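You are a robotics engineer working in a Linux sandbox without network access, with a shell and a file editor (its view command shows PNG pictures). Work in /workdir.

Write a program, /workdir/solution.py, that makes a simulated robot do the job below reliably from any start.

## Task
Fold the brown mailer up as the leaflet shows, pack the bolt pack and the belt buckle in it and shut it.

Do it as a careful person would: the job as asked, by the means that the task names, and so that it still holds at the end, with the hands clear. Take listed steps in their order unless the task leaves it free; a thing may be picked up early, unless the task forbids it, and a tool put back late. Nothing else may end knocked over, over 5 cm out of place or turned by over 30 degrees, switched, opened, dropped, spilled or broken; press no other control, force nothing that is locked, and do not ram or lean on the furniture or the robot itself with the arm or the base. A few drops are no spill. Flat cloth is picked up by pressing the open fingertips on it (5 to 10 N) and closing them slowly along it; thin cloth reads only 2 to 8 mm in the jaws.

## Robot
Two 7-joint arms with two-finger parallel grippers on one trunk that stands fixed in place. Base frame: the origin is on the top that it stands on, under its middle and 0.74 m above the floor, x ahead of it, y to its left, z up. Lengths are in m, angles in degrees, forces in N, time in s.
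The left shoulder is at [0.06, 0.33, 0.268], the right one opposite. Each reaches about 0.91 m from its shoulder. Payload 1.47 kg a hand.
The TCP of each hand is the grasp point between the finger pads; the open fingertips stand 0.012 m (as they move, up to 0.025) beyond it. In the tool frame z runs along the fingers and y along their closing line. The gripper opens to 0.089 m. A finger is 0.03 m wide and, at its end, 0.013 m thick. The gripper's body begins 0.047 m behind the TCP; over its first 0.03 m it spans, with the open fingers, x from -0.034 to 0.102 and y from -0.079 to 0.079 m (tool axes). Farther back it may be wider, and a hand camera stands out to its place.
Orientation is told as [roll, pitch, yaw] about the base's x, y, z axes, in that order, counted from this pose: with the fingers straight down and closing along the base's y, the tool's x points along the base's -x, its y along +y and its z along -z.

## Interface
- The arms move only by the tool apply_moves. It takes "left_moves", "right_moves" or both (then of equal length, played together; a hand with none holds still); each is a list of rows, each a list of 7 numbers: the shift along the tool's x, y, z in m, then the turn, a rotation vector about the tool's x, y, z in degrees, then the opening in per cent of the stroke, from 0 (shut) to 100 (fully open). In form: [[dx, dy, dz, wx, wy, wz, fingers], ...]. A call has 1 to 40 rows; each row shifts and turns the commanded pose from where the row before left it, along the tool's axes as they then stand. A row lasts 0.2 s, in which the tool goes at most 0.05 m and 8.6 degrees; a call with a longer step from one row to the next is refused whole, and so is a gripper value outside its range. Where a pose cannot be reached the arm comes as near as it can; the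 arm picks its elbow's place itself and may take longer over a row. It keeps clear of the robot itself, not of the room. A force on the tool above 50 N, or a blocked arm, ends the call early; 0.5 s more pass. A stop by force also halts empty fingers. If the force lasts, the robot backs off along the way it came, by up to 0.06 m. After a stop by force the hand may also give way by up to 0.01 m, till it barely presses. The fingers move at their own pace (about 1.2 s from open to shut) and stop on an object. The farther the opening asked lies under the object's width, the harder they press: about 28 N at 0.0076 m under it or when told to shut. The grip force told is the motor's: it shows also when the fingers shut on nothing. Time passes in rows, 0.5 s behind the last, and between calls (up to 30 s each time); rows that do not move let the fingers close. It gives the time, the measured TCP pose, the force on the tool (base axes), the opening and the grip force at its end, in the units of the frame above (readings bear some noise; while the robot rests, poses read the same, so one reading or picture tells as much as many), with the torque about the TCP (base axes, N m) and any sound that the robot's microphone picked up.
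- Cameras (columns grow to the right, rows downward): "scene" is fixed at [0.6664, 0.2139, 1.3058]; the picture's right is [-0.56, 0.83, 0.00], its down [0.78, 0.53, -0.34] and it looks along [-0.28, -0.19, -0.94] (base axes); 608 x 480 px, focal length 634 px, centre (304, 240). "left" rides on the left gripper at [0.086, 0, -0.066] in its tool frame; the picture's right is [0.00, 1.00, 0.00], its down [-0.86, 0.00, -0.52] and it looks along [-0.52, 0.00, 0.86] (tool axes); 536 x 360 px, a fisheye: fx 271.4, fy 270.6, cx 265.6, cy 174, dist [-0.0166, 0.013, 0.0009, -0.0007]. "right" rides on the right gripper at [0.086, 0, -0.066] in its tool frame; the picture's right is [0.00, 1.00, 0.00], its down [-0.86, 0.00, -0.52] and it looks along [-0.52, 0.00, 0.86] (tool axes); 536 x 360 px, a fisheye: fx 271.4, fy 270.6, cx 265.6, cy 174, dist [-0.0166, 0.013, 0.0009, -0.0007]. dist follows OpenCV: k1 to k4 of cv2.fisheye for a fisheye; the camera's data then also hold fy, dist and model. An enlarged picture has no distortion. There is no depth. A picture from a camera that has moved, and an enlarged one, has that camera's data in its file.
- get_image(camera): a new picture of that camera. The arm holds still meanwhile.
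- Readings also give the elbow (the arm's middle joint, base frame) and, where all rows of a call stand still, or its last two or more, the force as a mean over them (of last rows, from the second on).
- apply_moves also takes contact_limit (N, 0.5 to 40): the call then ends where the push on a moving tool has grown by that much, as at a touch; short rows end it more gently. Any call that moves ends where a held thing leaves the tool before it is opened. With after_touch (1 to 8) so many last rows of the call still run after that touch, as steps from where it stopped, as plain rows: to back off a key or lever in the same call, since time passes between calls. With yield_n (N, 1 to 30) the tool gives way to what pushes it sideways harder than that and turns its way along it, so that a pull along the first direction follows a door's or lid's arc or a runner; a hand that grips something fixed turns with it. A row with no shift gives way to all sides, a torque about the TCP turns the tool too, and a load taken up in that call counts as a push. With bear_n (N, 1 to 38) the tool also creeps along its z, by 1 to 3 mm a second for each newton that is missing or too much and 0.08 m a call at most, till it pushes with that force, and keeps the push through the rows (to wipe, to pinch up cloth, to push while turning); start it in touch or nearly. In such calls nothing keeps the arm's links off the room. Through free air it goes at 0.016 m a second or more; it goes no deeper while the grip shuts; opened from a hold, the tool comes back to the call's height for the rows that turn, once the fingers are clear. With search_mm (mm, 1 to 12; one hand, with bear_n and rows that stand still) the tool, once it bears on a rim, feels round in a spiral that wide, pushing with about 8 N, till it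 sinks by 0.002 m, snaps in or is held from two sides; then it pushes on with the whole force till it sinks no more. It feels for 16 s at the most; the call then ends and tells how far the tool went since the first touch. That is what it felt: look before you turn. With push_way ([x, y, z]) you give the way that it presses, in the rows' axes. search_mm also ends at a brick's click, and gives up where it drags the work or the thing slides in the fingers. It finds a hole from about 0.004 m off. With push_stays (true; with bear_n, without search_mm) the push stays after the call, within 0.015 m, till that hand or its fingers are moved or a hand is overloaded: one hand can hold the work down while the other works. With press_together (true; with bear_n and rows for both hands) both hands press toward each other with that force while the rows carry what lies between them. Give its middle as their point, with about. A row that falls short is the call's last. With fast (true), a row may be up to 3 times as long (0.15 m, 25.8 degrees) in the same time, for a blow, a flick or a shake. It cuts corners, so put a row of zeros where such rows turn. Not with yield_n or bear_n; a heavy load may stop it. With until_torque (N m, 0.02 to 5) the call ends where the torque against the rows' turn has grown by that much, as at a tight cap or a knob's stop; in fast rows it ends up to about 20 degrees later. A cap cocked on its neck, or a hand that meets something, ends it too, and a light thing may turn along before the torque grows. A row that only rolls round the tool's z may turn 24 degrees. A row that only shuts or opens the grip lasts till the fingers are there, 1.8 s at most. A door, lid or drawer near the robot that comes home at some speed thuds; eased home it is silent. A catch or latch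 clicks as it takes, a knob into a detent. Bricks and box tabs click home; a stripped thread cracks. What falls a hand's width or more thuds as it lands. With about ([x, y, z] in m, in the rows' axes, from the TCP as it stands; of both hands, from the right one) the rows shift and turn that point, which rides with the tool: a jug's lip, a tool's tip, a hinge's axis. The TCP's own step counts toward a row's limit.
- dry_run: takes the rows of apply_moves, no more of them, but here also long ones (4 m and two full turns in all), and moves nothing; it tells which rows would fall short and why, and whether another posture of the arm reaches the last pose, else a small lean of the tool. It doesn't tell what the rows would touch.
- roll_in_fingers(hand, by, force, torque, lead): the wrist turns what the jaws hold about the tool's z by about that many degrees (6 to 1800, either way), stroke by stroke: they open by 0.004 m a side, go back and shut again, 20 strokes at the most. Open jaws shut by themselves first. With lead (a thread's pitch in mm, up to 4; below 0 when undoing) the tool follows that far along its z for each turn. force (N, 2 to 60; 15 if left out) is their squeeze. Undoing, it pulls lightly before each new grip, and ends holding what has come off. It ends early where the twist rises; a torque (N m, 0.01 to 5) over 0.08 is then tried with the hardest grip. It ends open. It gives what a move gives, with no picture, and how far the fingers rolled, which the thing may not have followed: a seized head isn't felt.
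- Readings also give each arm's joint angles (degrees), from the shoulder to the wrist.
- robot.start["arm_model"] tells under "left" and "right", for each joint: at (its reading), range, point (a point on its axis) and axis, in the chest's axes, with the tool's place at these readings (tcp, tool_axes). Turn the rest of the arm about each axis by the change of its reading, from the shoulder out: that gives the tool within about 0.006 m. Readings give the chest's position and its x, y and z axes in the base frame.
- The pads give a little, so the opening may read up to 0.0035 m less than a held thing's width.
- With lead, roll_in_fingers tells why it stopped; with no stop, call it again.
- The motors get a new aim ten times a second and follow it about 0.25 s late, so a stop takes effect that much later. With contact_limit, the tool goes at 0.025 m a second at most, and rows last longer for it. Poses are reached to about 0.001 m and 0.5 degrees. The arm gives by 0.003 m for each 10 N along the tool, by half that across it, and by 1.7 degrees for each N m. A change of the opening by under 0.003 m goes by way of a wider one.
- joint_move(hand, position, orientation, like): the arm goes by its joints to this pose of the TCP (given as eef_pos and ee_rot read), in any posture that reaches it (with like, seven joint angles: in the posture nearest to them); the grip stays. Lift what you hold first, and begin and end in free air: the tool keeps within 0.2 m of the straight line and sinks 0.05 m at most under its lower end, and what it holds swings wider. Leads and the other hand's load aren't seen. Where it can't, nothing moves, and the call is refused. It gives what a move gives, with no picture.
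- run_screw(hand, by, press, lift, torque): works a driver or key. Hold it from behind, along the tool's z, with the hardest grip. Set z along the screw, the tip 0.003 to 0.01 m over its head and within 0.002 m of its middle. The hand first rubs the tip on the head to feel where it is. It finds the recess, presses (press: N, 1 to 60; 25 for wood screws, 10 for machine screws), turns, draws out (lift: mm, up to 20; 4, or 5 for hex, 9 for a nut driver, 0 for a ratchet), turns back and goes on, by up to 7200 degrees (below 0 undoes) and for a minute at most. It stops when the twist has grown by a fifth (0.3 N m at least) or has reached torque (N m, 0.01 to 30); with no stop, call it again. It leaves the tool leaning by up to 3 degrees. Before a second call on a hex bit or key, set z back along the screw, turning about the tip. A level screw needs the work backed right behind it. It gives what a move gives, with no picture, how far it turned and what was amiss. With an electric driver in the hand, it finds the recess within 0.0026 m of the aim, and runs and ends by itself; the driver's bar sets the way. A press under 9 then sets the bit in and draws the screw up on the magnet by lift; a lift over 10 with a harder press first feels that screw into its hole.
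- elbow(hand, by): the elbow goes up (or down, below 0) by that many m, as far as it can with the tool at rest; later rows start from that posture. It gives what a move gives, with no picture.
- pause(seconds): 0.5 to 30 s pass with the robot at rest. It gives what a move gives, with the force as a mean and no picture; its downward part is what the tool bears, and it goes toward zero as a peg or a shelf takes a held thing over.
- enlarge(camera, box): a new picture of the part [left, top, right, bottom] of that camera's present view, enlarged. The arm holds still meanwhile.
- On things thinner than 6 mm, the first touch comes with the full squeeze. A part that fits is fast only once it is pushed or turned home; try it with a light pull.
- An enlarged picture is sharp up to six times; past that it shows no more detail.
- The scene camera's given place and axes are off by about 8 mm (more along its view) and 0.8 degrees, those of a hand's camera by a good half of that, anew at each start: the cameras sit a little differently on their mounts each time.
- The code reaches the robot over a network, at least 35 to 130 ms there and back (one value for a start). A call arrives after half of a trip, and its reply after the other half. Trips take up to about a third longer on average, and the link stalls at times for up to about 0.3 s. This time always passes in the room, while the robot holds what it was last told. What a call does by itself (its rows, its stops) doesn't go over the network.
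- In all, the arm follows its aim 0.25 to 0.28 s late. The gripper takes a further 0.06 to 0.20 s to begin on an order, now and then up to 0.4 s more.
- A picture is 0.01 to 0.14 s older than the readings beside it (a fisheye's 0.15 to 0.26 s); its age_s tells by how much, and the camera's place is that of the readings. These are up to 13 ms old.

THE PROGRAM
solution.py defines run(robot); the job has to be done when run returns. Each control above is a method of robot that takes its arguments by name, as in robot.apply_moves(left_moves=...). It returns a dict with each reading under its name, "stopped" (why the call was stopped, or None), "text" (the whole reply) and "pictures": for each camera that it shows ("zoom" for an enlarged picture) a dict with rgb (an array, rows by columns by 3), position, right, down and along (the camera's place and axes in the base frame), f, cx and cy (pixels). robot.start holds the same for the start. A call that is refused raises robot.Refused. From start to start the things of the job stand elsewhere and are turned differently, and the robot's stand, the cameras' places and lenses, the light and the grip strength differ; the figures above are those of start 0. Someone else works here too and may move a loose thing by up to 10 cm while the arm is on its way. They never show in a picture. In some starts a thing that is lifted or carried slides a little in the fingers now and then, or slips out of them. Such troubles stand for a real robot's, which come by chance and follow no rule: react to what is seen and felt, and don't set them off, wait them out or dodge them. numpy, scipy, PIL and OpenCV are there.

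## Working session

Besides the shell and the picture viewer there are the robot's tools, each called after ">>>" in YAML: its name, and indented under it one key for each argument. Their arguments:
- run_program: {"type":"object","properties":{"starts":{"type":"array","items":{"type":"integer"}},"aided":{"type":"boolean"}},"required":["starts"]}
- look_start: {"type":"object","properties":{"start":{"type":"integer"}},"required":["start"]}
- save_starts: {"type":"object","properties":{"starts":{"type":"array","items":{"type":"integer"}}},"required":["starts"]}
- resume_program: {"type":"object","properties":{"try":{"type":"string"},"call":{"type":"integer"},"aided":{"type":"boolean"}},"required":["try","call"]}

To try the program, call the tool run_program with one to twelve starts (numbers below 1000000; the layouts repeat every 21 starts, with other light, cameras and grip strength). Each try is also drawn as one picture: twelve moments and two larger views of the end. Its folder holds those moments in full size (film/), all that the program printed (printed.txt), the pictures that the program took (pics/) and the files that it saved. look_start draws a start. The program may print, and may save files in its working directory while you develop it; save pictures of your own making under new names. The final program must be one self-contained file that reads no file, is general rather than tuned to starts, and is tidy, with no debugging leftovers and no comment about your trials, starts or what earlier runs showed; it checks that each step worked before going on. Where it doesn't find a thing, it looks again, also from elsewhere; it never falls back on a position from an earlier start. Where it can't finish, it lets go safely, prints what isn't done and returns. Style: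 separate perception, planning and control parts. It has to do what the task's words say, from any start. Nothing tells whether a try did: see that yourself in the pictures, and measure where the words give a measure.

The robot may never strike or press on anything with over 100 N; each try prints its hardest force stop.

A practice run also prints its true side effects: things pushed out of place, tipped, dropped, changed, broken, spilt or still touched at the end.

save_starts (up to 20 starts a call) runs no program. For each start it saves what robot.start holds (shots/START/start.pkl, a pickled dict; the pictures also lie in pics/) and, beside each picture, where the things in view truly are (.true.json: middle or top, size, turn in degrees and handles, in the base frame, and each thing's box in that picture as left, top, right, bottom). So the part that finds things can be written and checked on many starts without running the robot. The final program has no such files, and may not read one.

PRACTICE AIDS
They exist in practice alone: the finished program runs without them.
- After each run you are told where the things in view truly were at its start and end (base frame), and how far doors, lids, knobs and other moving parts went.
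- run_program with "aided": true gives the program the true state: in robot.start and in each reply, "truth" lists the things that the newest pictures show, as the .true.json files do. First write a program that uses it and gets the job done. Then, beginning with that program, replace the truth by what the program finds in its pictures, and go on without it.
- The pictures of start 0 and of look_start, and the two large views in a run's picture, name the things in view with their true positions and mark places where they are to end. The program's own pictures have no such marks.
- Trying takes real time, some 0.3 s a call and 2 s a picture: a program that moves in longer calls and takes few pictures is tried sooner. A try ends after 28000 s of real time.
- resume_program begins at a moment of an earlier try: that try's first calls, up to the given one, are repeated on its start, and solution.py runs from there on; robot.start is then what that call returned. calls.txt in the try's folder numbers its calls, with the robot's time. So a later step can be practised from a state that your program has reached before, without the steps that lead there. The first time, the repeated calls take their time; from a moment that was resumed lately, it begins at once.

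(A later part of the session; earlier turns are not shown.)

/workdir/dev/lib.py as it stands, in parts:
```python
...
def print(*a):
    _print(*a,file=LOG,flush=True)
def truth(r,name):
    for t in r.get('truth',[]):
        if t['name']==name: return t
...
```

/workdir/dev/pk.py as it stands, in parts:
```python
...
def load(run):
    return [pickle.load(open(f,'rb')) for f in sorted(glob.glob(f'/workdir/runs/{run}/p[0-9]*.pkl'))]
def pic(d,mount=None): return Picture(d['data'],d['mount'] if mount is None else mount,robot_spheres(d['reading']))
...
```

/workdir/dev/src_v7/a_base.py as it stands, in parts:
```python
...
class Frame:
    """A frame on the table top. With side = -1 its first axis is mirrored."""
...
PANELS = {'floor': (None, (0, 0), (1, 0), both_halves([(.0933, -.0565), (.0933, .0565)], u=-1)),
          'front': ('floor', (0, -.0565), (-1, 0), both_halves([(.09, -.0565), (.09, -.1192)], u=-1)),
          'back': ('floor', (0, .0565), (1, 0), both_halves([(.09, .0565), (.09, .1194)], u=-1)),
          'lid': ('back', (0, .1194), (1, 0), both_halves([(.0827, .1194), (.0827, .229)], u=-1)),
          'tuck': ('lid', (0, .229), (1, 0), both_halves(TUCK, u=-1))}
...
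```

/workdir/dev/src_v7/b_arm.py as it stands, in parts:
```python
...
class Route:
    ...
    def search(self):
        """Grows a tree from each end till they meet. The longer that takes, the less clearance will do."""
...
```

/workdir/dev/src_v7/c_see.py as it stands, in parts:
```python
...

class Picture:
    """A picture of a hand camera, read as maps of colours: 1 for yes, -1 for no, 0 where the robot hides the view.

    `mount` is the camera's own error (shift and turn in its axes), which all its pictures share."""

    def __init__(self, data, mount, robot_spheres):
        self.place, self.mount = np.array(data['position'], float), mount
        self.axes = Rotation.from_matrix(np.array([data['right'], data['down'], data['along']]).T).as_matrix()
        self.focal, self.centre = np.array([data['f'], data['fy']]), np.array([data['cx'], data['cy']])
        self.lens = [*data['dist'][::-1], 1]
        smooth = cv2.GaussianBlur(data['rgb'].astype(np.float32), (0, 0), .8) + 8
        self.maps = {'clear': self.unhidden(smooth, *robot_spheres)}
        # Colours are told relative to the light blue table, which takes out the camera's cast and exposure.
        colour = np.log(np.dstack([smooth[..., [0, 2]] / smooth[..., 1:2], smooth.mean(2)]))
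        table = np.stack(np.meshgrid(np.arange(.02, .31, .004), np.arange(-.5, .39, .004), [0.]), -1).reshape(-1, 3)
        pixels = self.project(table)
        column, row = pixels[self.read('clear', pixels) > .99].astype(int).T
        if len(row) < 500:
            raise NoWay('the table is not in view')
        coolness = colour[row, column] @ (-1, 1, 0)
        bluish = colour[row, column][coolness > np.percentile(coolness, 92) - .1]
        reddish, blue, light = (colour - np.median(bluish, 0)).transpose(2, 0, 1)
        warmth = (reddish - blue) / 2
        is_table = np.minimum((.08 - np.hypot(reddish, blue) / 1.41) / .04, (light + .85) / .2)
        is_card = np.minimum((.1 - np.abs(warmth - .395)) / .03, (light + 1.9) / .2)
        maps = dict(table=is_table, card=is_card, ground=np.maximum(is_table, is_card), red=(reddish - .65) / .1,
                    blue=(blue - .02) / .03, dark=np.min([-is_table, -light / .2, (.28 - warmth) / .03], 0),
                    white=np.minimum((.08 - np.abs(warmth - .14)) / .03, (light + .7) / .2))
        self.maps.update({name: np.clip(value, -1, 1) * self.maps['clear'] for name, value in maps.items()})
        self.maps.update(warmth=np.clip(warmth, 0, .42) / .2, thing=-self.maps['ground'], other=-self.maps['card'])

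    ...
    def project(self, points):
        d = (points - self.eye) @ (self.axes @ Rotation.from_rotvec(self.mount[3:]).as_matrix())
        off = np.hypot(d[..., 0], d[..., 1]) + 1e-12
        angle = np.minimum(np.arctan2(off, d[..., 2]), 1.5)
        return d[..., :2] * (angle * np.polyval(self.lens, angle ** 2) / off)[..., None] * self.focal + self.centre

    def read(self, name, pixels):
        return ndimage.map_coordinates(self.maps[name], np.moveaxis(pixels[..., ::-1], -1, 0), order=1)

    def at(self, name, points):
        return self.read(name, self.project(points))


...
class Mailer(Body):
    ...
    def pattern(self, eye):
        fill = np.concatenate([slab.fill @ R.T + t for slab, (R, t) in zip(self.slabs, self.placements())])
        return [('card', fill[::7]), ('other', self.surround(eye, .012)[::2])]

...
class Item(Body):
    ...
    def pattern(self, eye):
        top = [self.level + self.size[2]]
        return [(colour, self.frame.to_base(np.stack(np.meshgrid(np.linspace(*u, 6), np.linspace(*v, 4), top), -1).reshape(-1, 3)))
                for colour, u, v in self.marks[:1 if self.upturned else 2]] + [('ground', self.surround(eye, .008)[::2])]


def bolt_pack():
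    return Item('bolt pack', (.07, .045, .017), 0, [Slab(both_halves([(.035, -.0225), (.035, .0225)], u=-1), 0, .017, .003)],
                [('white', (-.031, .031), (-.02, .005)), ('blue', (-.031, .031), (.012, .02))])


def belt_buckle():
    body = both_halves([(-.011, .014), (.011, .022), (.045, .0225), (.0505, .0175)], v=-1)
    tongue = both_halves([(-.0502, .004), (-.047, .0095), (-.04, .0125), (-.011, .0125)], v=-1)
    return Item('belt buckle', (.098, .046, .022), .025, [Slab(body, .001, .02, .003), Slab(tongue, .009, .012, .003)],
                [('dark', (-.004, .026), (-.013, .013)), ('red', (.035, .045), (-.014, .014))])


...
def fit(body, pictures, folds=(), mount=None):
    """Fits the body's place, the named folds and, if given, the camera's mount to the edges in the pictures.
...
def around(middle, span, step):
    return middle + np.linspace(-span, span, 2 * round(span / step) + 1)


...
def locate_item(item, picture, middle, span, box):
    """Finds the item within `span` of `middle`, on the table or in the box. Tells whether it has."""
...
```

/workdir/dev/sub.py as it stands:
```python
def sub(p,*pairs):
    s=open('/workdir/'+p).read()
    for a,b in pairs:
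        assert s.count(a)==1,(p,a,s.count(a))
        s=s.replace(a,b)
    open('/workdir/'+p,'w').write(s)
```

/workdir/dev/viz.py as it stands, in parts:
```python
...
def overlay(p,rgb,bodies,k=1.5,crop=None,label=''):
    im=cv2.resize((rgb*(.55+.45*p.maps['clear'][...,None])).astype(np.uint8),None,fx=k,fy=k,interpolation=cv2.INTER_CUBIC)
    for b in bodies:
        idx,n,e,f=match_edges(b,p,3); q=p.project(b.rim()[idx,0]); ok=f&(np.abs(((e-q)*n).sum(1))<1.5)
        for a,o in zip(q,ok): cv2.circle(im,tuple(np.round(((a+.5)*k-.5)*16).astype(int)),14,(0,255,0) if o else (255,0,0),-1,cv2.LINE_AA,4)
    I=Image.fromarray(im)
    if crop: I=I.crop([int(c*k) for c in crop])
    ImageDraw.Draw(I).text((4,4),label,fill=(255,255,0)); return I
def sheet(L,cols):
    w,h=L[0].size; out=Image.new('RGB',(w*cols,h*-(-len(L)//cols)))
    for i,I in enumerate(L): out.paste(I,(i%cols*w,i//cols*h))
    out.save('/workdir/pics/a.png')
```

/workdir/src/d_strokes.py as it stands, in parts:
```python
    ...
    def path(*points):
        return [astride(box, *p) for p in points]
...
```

View /workdir/pics/a.png

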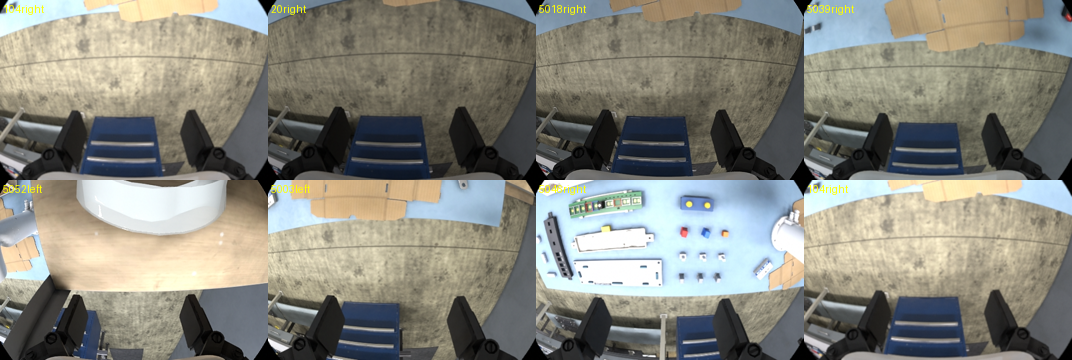

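```bash
cd /workdir && python - <<'E'
import sys; sys.path.insert(0,'dev')
from sub import sub
sub('src/c_see.py',
('''class Picture:
''','''def unclipped(rgb):
    """Makes up for overexposure: a colour that is at its limit is carried on as the other two suggest."""
    red, green, blue = rgb.astype(np.float32).transpose(2, 0, 1) + 1
    green = np.maximum(green, (green > 250) * np.where(blue < red, 1.3 * blue * (blue < 236), 1.16 * red * (red < 246)))
    red = np.maximum(red, (red > 250) * green * (green / blue) ** .9)
    blue = np.maximum(blue, (blue > 250) * green * (green / red) ** .6)
    return np.dstack([red, green, blue]).astype(np.float32)


class Picture:
'''),
("cv2.GaussianBlur(data['rgb'].astype(np.float32), (0, 0), .8) + 8","cv2.GaussianBlur(unclipped(data['rgb']), (0, 0), .8) + 7"))
E
cat > dev/t93.py <<'E'
exec(open('/workdir/dev/pk.py').read())
import sys
def gained(d,target):
    if not target: return d
    p=pic(d); tb=np.stack(np.meshgrid(np.arange(.02,.31,.004),np.arange(-.5,.39,.004),[0.]),-1).reshape(-1,3); q=p.project(tb); q=q[(p.read('clear',q)>.99)&(p.read('table',q)>0)].astype(int)
    rgb=d['data']['rgb']; k=GAIN.setdefault(d['arm'],target/np.percentile(rgb[q[:,1],q[:,0]].mean(1),80))
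    return dict(d,data=dict(d['data'],rgb=np.clip(rgb*k+.5,0,255).astype(np.uint8)))
for run,targets in eval(sys.argv[1]):
  D=load(run)
  for target in targets:
    GAIN={}; out=[]; its=[]
    for k,d in enumerate(D):
        who=d['who']
        try:
            if 'find_mailer' in who or 'calibrate' in who:
                T=truth(d,'brown mailer')
                if not T or ('find_mailer' in who and k%2): continue
                p=pic(gained(d,target),D[-1]['mount'] if D[-1]['arm']==d['arm'] else [e for e in D if e['arm']==d['arm']][-1]['mount']); M=Mailer(); M.values[:]=d['mailer']; M.values[:3]=*T['centre'][:2],T['yaw']
                loose=[key for key in PANELS if M[key]]; fit(M,[p],loose); q=fit(M,[p],loose); out.append((q,np.hypot(*(M.values[:2]-T['centre'][:2]))*1000,k+1))
            elif 'find_item' in who or 'pack' in who and 'look' not in who:
                p=pic(gained(d,target)); box=Frame(*d['mailer'][:3])
                for it in (bolt_pack(),belt_buckle()):
                    T=truth(d,it.name)
                    if not T or T['tilt']>5: continue
                    px=p.project(np.array(T['centre']))
                    if not(40<px[0]<490 and 30<px[1]<200) or np.linalg.norm(T['centre']-p.eye)>.4: continue
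                    ok=locate_item(it,p,np.array(T['centre'])+[.02,-.02,0],.06,box); its.append('%d%s:%s'%(k+1,it.name[1],'%.0f'%(np.hypot(*(it.values[:2]-T['centre'][:2]))*1000) if ok else 'NO'))
        except NoWay as e: out.append((-1,0,k+1))
    o=np.array(out); print(run,target,'share med %.2f'%np.median(o[:,0]),'low',[(int(k),round(q,2)) for q,e,k in out if q<.62],'err max %.1f'%o[:,1].max(),' '.join(its),flush=True)
E
export OMP_NUM_THREADS=1 OPENBLAS_NUM_THREADS=1; (python dev/t93.py "[('064_start104',[0]),('062_start66',[0,250,275,295])]" & python dev/t93.py "[('062_start80',[0,275,295]),('062_start77',[0,275])]"; wait) 2>&1 | sed 's/np.float64//g' | cut -c1-330
```

```text
062_start80 0 share med 0.93 low [] err max 2.5 10o:1 11e:2 35o:1 36o:2 38o:1 39o:2 41o:2 42e:3 43e:3 45o:4 45e:3
062_start80 275 share med 0.89 low [(19, 0.0), (21, 0.0)] err max 4.3 10o:NO 11e:2 35o:NO 36o:2 38o:NO 39o:2 41o:2 42e:3 43e:3 45o:3 45e:4
064_start104 0 share med 0.91 low [] err max 3.9 30e:0 60o:1 61o:1 63o:3 64e:3 65e:1 67e:2 68e:3 69o:3 70o:4 71o:3 72o:5 75o:6 78o:6 81o:5
062_start80 295 share med 0.87 low [(17, (0.49)), (19, (0.61)), (21, 0.0), (23, (0.6))] err max 4.7 10o:NO 11e:2 35o:NO 36o:2 38o:NO 39o:2 41o:2 42e:3 43e:3 45o:3 45e:4
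062_start66 0 share med 0.90 low [(21, 0.0)] err max 6.9 10o:NO 13o:1 14e:1 38o:1 39o:1 41o:1 42e:3 44e:3 45e:2 46e:3 48e:3 49e:1 51o:2 51e:1
062_start77 0 share med 0.92 low [] err max 3.5 10o:1 11e:1 33o:1 34o:1 36o:2 37e:2 38e:1 40e:3 41e:1 43o:2 43e:2
062_start66 250 share med 0.90 low [(21, 0.0)] err max 6.5 10o:NO 13o:1 14e:1 38o:1 39o:1 41o:1 42e:3 44e:3 45e:2 46e:3 48e:3 49e:1 51o:2 51e:2
062_start77 275 share med 0.91 low [(19, 0.0)] err max 3.9 10o:1 11e:1 33o:1 34o:1 36o:2 37e:2 38e:1 40e:3 41e:1 43o:2 43e:2
062_start66 275 share med 0.91 low [(21, 0.0)] err max 6.4 10o:NO 13o:1 14e:1 38o:1 39o:1 41o:1 42e:3 44e:3 45e:2 46e:3 48e:3 49e:1 51o:2 51e:2
062_start66 295 share med 0.91 low [(21, 0.0)] err max 6.5 10o:NO 13o:1 14e:0 38o:1 39o:1 41o:1 42e:3 44e:3 45e:2 46e:3 48e:3 49e:1 51o:2 51e:2
```

```bash
cd /workdir && cat > dev/t94.py <<'E'
src=open('/workdir/dev/t93.py').read(); exec(src[:src.index('for run,targets')])
L=[]
for run,k,target,name in [('062_start66',10,0,0),('062_start80',10,275,0),('062_start80',36,275,0),('062_start80',35,275,0)][:3]:
    GAIN={}; D=load(run); d=gained(D[k-1],target); p=pic(d); it=bolt_pack(); T=truth(d,it.name); it.values[:]=*T['centre'][:2],T['yaw']
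    sc=search(it,[p],around(T['centre'][0],.01,.007),around(T['centre'][1],.01,.007),range(0,360,12)); q=fit(it,[p]); print(run,k,sc,q,[(c,p.at(c,pts).mean().round(2)) for c,pts in it.pattern(p.eye)])
    c=p.project(np.array(T['centre'])); crop=(c[0]-60,c[1]-50,c[0]+60,c[1]+50)
    L.append(overlay(p,d['data']['rgb'],[it],3,crop))
    m=np.dstack([p.maps['white'],p.maps['blue'],p.maps['table']]); L.append(Image.fromarray(((np.clip(m,-1,1)+1)*127).astype(np.uint8)).crop(crop).resize((360,300)))
sheet(L[::2]+L[1::2],3)
E
python dev/t94.py | sed 's/np.float[0-9]*//g'
```

```text
062_start66 10 0.78892034 0.0 [('white', (0.79)), ('blue', (0.3)), ('ground', (0.77))]
062_start80 10 0.54862624 0.8170731707317073 [('white', (1.0)), ('blue', (0.41)), ('ground', (0.53))]
062_start80 36 0.5801975 0.9 [('white', (0.92)), ('blue', (0.55)), ('ground', (0.47))]
```

View /workdir/pics/a.png

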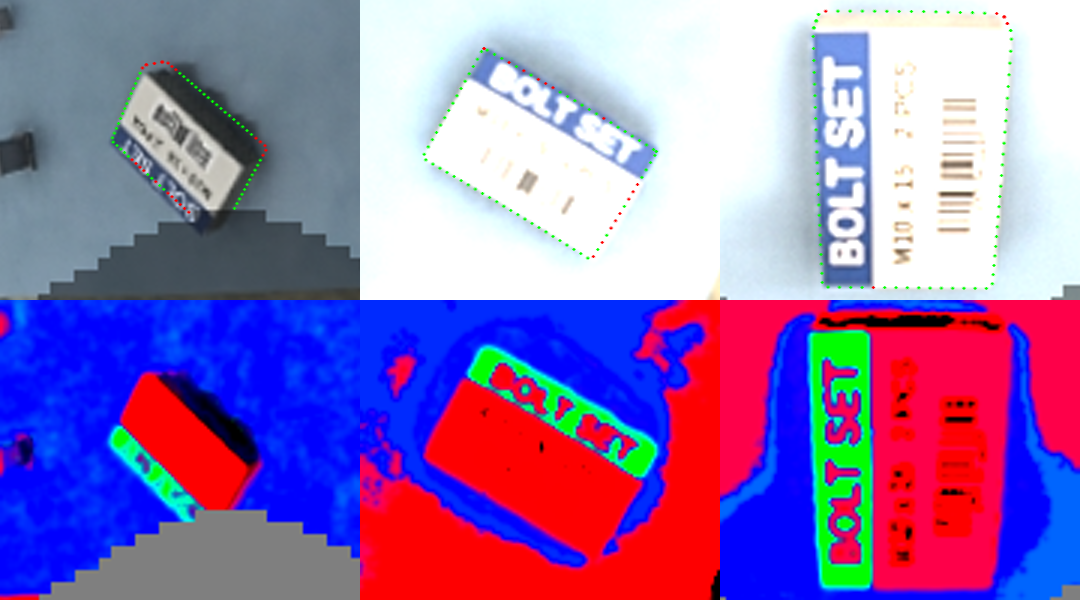

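```bash
cd /workdir && awk '/^STEP 17/,0' runs/064_start97/log.txt | grep -v "fit p" | cut -c1-150 | head -12; echo; awk '/^STEP 14/,/^STEP 15/' runs/064_start96/log.txt | grep -v "fit p" | sed 's/_predicting<//' | cut -c1-140 | head -40; for r in 96 97 98 99 100 101 102 103 104 105; do echo -n "$r: "; awk '/^STEP 12/,/^STEP 13/;/^STEP 16/,/^STEP 17/' runs/064_start$r/log.txt | grep -oE "w0.01[0-9]+ .*[lr]lw=1[3-9][0-9]|[lr]lw=(8[4-9]|9[0-9]|1[0-9][0-9]) $| l=[0-9]+ " | sed -E 's/pack\[.*\]y[-0-9t]+//; s/M0[-0-9.,]+//' | tr '\n' ' '; echo; done
```

```text
STEP 17 shutting the lid t887 
  t894 l _predicting<_dropping  F[ 1 -1  0] w0.0701 M0.282,-0.025,-63  
  t894 l prepare shut<f [ -20   62   46   95   12   87 -132]
  t897 l _predicting<_dropping  F[1 0 0] w0.0705 pack[0.296, -0.05, 0.012]y26t0 buckle[0.268, 0.003, 0.014]y-152t0 M0.277,-0.027,-63  
  t897 r prepare shut<f the right arm finds no way to its work
TROUBLE NoWay('the right arm finds no way to its work')
  t899 l _predicting<_dropping  F[0 1 0] w0.0825 M0.277,-0.027,-63  
  t901 l _predicting<_dropping  F[0 1 1] w0.0821 M0.277,-0.027,-63  
  t902 r prepare pictures<find_mailer [ -36  -36   26  152   55   89 -129]
 SEEN p45 [  0.274   -0.0274 -63.1157] err [-3.  -0.4 -0.1] fw=90/? bw=85/87 l=27/25 tf=61/61 rfe=90/? rbe=90/90 row=90/? rwt=90/89 riw=90/90 rlw=96/9
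STEP 17 shutting the lid t903 
  t906 l _predicting<_dropping  F[ 1  0 -1] w0.0701 M0.277,-0.027,-63  

STEP 14 packing the bolt pack t755 
  t757 r prepare pictures<find_item [  53  -32  -13  145    3   87 -109]
 SEEN p37 bolt pack [ 0.1234 -0.2029 46.3517] 0.0 err [ 0.4 -0.9 -0.6] 
  t776 r prepare park<prepare_past [ 34 -20 -34 126 -11  72   6]
  t784 l _dropping  F[ 0 -1  1] w0.0736 M0.289,-0.071,-60  
  t784 l prepare prepare_past<hover [ 11  24  66 127  -7  33 -55]
  t788 l _dropping  F[0 0 0] w0.0736 pack[0.154, -0.161, 0.009]y45t0 M0.289,-0.071,-60  
  t790 l _dropping  F[0 0 0] w0.0736 pack[0.155, -0.16, 0.009]y45t0 M0.289,-0.071,-60  
  t792 l _dropping  F[1 0 0] w0.0000 pack[0.155, -0.159, 0.009]y45t0 M0.289,-0.071,-60  
TROUBLE Trouble('the left hand has not got the bolt pack')
  t793 l _dropping  F[0 0 0] w0.0347 M0.289,-0.071,-60  
  t796 l _dropping  F[0 1 0] w0.0347 M0.289,-0.071,-60  
  t799 r prepare pictures<find_mailer [  32  -34  -40  149   25   69 -112]
 SEEN p39 [  0.2892  -0.0704 -60.4576] err [ 0.2  0.6 -0.5] fw=90/90 bw=85/? l=-34/? tf=59/61 rfe=90/90 rbe=90/90 row=90/90 rwt=90/91 riw=90
STEP 14 packing the bolt pack t800 
  t807 l prepare park<find_item [-25 -18  18 126   6  71 -10]
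  t809 r prepare pictures<find_item [  51  -31  -11  145    4   87 -110]
 SEEN p40 bolt pack [ 0.1548 -0.1582 46.436 ] 0.0 err [-0.2  0.8  1.4] 
  t814 r prepare park<prepare_past [ 32 -20 -32 126 -11  72   5]
  t823 l _dropping  F[ 0  0 -1] w0.0741 M0.289,-0.071,-60  
  t823 l prepare prepare_past<hover [ 44  15  36 119 -12  50 134]
  t826 l _dropping  F[-1  0  0] w0.0741 M0.289,-0.071,-60  
  t828 l _dropping  F[0 0 0] w0.0741 M0.289,-0.071,-60  
  t830 l _dropping  F[1 0 0] w0.0448 M0.289,-0.071,-60  
  t841 l _dropping  F[0 1 0] w0.0448 pack[0.305, -0.095, 0.086]y-151t1 M0.289,-0.071,-60  
   STOP stopped in row 20 (left hand): the force on the tool changed by as much as was asked; the commanded pose now lies on the row's line,
  t846 l _dropping  F[1 0 1] w0.0448 pack[0.305, -0.096, 0.016]y-151t1 M0.290,-0.072,-60  True
  t847 l _dropping  F[0 0 0] w0.0448 pack[0.313, -0.091, 0.015]y-151t1 M0.291,-0.073,-59  
  t849 l _dropping  F[0 1 0] w0.0526 pack[0.313, -0.091, 0.012]y-151t0 M0.291,-0.073,-59  
  t851 l _dropping  F[0 0 0] w0.0526 M0.291,-0.073,-59  
  t856 l prepare park<carry [-31 -18  24 127   8  70 -11]
  t859 r prepare pictures<find_mailer [ 28 -32   2 137  12  71 107]
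 SEEN p42 [  0.2905  -0.0727 -59.8282] err [-0.5  0.3 -0.8] fw=90/90 bw=85/85 l=-34/-34 tf=60/61 rfe=90/90 rbe=90/90 row=90/90 rwt=90/91 riw
  t863 r prepare pictures<find_item [ 50 -23  -6 137  -2  66   2]
 SEEN p43 bolt pack [  0.3137  -0.0887 209.5348] 0.003 err [0.7 2.3 0.5] 
STEP 15 packing the belt buckle t864 
96: llw=137  w0.0166  tilt1 llw=156 llw=93  
97: w0.0169  tilt1 llw=158 llw=94  rlw=138  w0.0171  tilt1 rlw=154 w0.0172   l=56 rlw=152  l=25  rlw=93  
98: llw=135  w0.0172  tilt1 llw=155 llw=92  rlw=137  w0.0172   tilt1 rlw=155 w0.0170   l=57 rlw=154  l=24  rlw=93  
99: llw=138  w0.0167  tilt1 llw=157 llw=94  
100: llw=136  w0.0169  tilt1 llw=156 llw=93  rlw=136  w0.0170 buckle[0.283, -0.042, 0.015]y-150t1  tilt1 rlw=154 w0.0170   l=58 rlw=150  l=26  rlw=88  
101: llw=142  w0.0146  llw=161 llw=96  
102: llw=136  w0.0171  tilt1 llw=155 llw=93  
103: llw=140  w0.0168  tilt1 llw=156 llw=94  
104: llw=137  w0.0172  llw=155 llw=93  
105: llw=140  w0.0149  llw=160 llw=97  rlw=138  w0.0172   l=-36 rlw=155 w0.0167   l=58 rlw=153  l=25  rlw=92  
```

```bash
cd /workdir && sed -n '/^class Room/,$p' src/b_arm.py
```

```text
class Room:
    """What the arms have to keep clear of, told from the table's front left corner."""

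    def __init__(self, front=.37, end=.45):
        self.front, self.end = front, end
        self.fixed = [((front - .235, end + .02, -1), (front - .2, end + .06, 2)),        # shelf posts
                      ((-1, end + .02, -1), (front - .585, end + .06, 2)),
                      ((-1, end + .02, .24), (front - .2, 2, .295)),                      # shelf boards and their load
                      ((-1, end + .04, -1), (front - .255, 2, .365)),
                      ((-1, end + .02, .695), (front - .2, 2, .76)),
                      ((-1, -2, -1), (front - .68, 2, 2)),                                # wall
                      ((-1, -.25, -1), (front - .47, .25, .33)),                          # leaflets
                      ((-1, -1.2, -1), (front - .42, end - .95, .33)),
                      ((-.02, -.02, -1), (.02, .02, 1.2)), ((-.07, -.035, -1), (.075, .035, .115))]   # trunk
        self.table = ((-1, -2, -.1), (front, end, .035))
        self.work = []         # the parts of the mailer: name, axes, origin and the corners of a box in these axes

    def depth_in_work(self, point):
        return max((-box_gap((point - origin) @ axes, *box) for _, axes, origin, box in self.work), default=0)

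    def gaps(self, arm, joints, other, at=IN_AIR):
        """The clearance to each obstacle in each posture. Without a posture for the other arm, only its fixed column counts."""
        c = spheres(arm, joints)
        moving, body = LINK >= 2, (LINK == 7) & ~FINGER
        steadiness = np.where(LINK == 2, 2, 1)        # close to the shoulder, half the clearance is as good
        gaps = [((box_gap(c, *box) - RADIUS) * steadiness)[:, moving].min(1) for box in self.fixed]
        gaps.append((box_gap(c[:, body], (-1, -2, -.04), (self.front, self.end, -.008)) - RADIUS[body]).min(1))
        for name, axes, origin, box in [('table', np.eye(3), 0, self.table)] + self.work:
            gaps.append((box_gap((c - origin) @ axes, *box) - RADIUS + at[name] * (LINK == 7))[:, LINK >= 3].min(1))
        gaps += [(box_gap(c, (.044, y, -1), (.076, y, .132)) - .051 - RADIUS)[:, LINK == 7].min(1) for y in (.33, -.33)]    # the arms' feet
        for a, b in ((LINK >= 5, LINK <= 2), (LINK == 7, (LINK == 3) | (LINK == 4))):
            gaps.append(sphere_gap(c[:, a], RADIUS[a], c[:, b], RADIUS[b]))
        there, joints = (LINK <= 1, np.zeros(7)) if other is None else (LINK >= 0, other)
        wary = RADIUS + .012 * (LINK == 2)            # the robot itself keeps farther off the shoulders
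        gaps.append(sphere_gap(c[:, moving], wary[moving], spheres(OTHER[arm], joints)[:, there], wary[there]))
        return np.array(gaps)


def follow(arm, joints, path):
    """The postures along a path of the hand, for a batch of first postures."""
    track, arrived = [], True
    for hand in [path[0]] + between(path, .04, 14):
        joints, good = solve(arm, hand, joints, 5)
        track.append(joints)
        arrived = arrived & good
    return np.array(track), arrived


def comfort(room, arm, track, other, at):
    """A length that grows with clearance and with the distance from joint limits and singular postures."""
    gap = room.gaps(arm, track.reshape(-1, 7), other, at).reshape(-1, *track.shape[:2]).min((0, 1))
    slack = np.minimum(track - JOINT_LOW, JOINT_HIGH - track) + [0, 0, 0, 2, 0, 0, 0]
    shoulder = np.hypot(track[..., 1], np.abs(track[..., 2]) - 90) - 12
    slack = np.min([slack.min(2), shoulder, track[..., 3] - 15, np.abs(track[..., 5])], (0, 1))
    return np.minimum(np.minimum(gap, .0016 * slack), .04)


def oddness(arm, joints):
    """Grows, in degrees, as postures come near those that the robot replaces by others when it is sent there."""
    q = np.atleast_2d(joints)
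    R, t = chain(arm, q)
    to_wrist = R[5] @ JOINT_POINTS[5] + t[5] - SHOULDER[arm]
    to_wrist /= np.linalg.norm(to_wrist, axis=1, keepdims=True)
    elbow_drop = np.hypot(*to_wrist.T[:2]) - np.cross(to_wrist, R[3][:, :, 1])[:, 2]
    wrist_slack = np.minimum(q - JOINT_LOW, JOINT_HIGH - q)[:, 4:].min(1)
    return np.maximum([40 * (elbow_drop - .2), 25 - wrist_slack, 18 - np.abs(q[:, 5]), 45 - q[:, 3]], 0).sum(0)


def best_postures(room, arm, paths, now, other, at, tries=140):
    """(comfort, index of the path, first posture) for ways to work along one of the paths, the best first."""
    seeds = np.random.default_rng(0).uniform([-90, -50, -90, 60, -170, -70, -150], [110, 80, 150, 160, 170, 130, 150], (tries, 7))
    seeds[:tries // 2, 4] *= .35
    seeds[:tries // 2, 5] = 65
    seeds[0] = now
    found = []
    for index, path in enumerate(paths):
        first, good = solve(arm, path[0], seeds, 30)
        if good.any():
            track, good = follow(arm, first[good], path)
            track = track[:, good]
            if good.any():
                scores = comfort(room, arm, track, other, at)
                costs = 2.5e-5 * np.linalg.norm(track[0] - now, axis=1) + 2e-4 * oddness(arm, track[0]) - scores
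                found += [(cost, score, index, first) for cost, score, first in zip(costs, scores, track[0])]
    return [way[1:] for way in sorted(found, key=itemgetter(0))]


class Route:
    """Straight joint moves that take an arm clear of everything from one posture to another."""

    def __init__(self, room, arm, start, goal, other):
        self.room, self.arm, self.other = room, arm, other
        self.ends = np.array([start, goal])
        self.end_gaps = room.gaps(arm, self.ends, other)[:, None]
        self.rng, self.wanted = np.random.default_rng(0), .027
        way = [start, goal] if self.free(start, goal)[0] else self.search()
        self.waypoints = self.shortened(self.smoothed(self.shortened(way)))[1:] if way else []

    def clearance(self, a, b):
        """The least clearance of each move from a to b. What is near at the route's ends counts only if it stays near."""
        lines = np.linspace(np.atleast_2d(a), np.atleast_2d(b), int(np.abs(b - a).max() / 3) + 3)
        postures = lines.reshape(-1, 7)
        tcp = tool_pose(self.arm, postures)[0].reshape(len(lines), -1, 3)
        direct = np.linalg.norm(tcp - np.linspace(tcp[0], tcp[-1], len(tcp)), axis=2) < .17
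        high = tcp[..., 2] > np.minimum(tcp[0, :, 2], tcp[-1, :, 2]) - .04
        gaps = self.room.gaps(self.arm, postures, self.other)
        gaps[gaps > (self.end_gaps - .002 + .0004 * cdist(postures, self.ends, 'chebyshev')).min(2)] = 1
        return np.where(direct & high, gaps.min(0).reshape(len(lines), -1), -1).min(0)

    def free(self, a, b):
        return self.clearance(a, b) > self.wanted

    def search(self):
        """Grows a tree from each end till they meet. The longer that takes, the less clearance will do."""
        rng, branches = self.rng, [[[end]] for end in self.ends]
        for self.wanted in np.interp(range(500), (120, 300), (.027, .013)):
            grown, far = sorted(branches, key=len)
            tips, far_tips = (np.array([branch[-1] for branch in tree]) for tree in (grown, far))
            aims = np.r_[rng.choice(tips, 20), rng.choice(far_tips, 10)] + rng.normal(size=(30, 7)) * rng.uniform(5, 100, (30, 1))
            aims = np.clip(aims, JOINT_LOW + 8, JOINT_HIGH - 8)
            nearest = cdist(aims * LEVERAGE, tips * LEVERAGE).argmin(1)
            steps = aims - tips[nearest]
            new = tips[nearest] + steps * np.minimum(1, rng.uniform(5, 24, (30, 1)) / np.abs(steps).max(1, keepdims=True))
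            good = self.free(tips[nearest], new)
            grown += [grown[i] + [tip] for i, tip in zip(nearest[good], new[good])]
            if good.any():
                apart = cdist(new[good] * LEVERAGE, far_tips * LEVERAGE)
                i, j = np.unravel_index(apart.argmin(), apart.shape)
                link = np.linspace(new[good][i], far_tips[j], int(apart.min() / 30) + 2)
                if self.free(link[:-1], link[1:]).all():
                    return (grown[i - len(apart)] + list(link[1:-1]) + far[j][::-1])[::1 if grown is branches[0] else -1]
        return None

    def shortened(self, way):
        short, i = way[:1], 0
        while i < len(way) - 1:
            i = next(j for j in range(len(way) - 1, i, -1) if j == i + 1 or self.free(way[i], way[j])[0])
            short.append(way[i])
        return short

    def smoothed(self, way):
        """The way with its corners moved to where the legs are short and well clear, and the postures plain."""
        for spread, i in product((25, 18, 12, 12, 8, 5), range(1, len(way) - 1)):
            if oddness(self.arm, way[i]) < 1 and self.clearance(np.array(way[i - 1:i + 1]), np.array(way[i:i + 2])).min() > .045:
                continue
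            steps = self.rng.normal(size=(30, 7)) * spread / LEVERAGE * (self.rng.random((30, 7)) < .5)
            tries = np.clip(np.vstack([way[i], way[i] + steps]), JOINT_LOW + 8, JOINT_HIGH - 8)
            length = sum(np.linalg.norm((tries - way[k]) * LEVERAGE, axis=1) for k in (i - 1, i + 1))
            clear = np.minimum(self.clearance(way[i - 1], tries), self.clearance(tries, way[i + 1]))
            cost = length + 4 * oddness(self.arm, tries) - 4000 * np.minimum(clear, .05)
            way[i] = tries[np.where(clear > self.wanted, cost, np.inf).argmin()]
        return way


def robot_spheres(reading):
    """Spheres that cover both arms and their fingers, as the readings tell them."""
    centres, radii = [], []
    for arm in OTHER:
        joints, half = reading[arm + '_joint angles'], reading[arm + '_gripper_width'] / 2 + .008
        (p,), (R,) = tool_pose(arm, joints)
        centres += [spheres(arm, joints)[0], p + np.array([(0, y, z) for y in (-half, half) for z in (.008, -.02)]) @ R.T]
        radii += [RADIUS + .004, np.full(4, .021)]
    return np.concatenate(centres), np.concatenate(radii)
```

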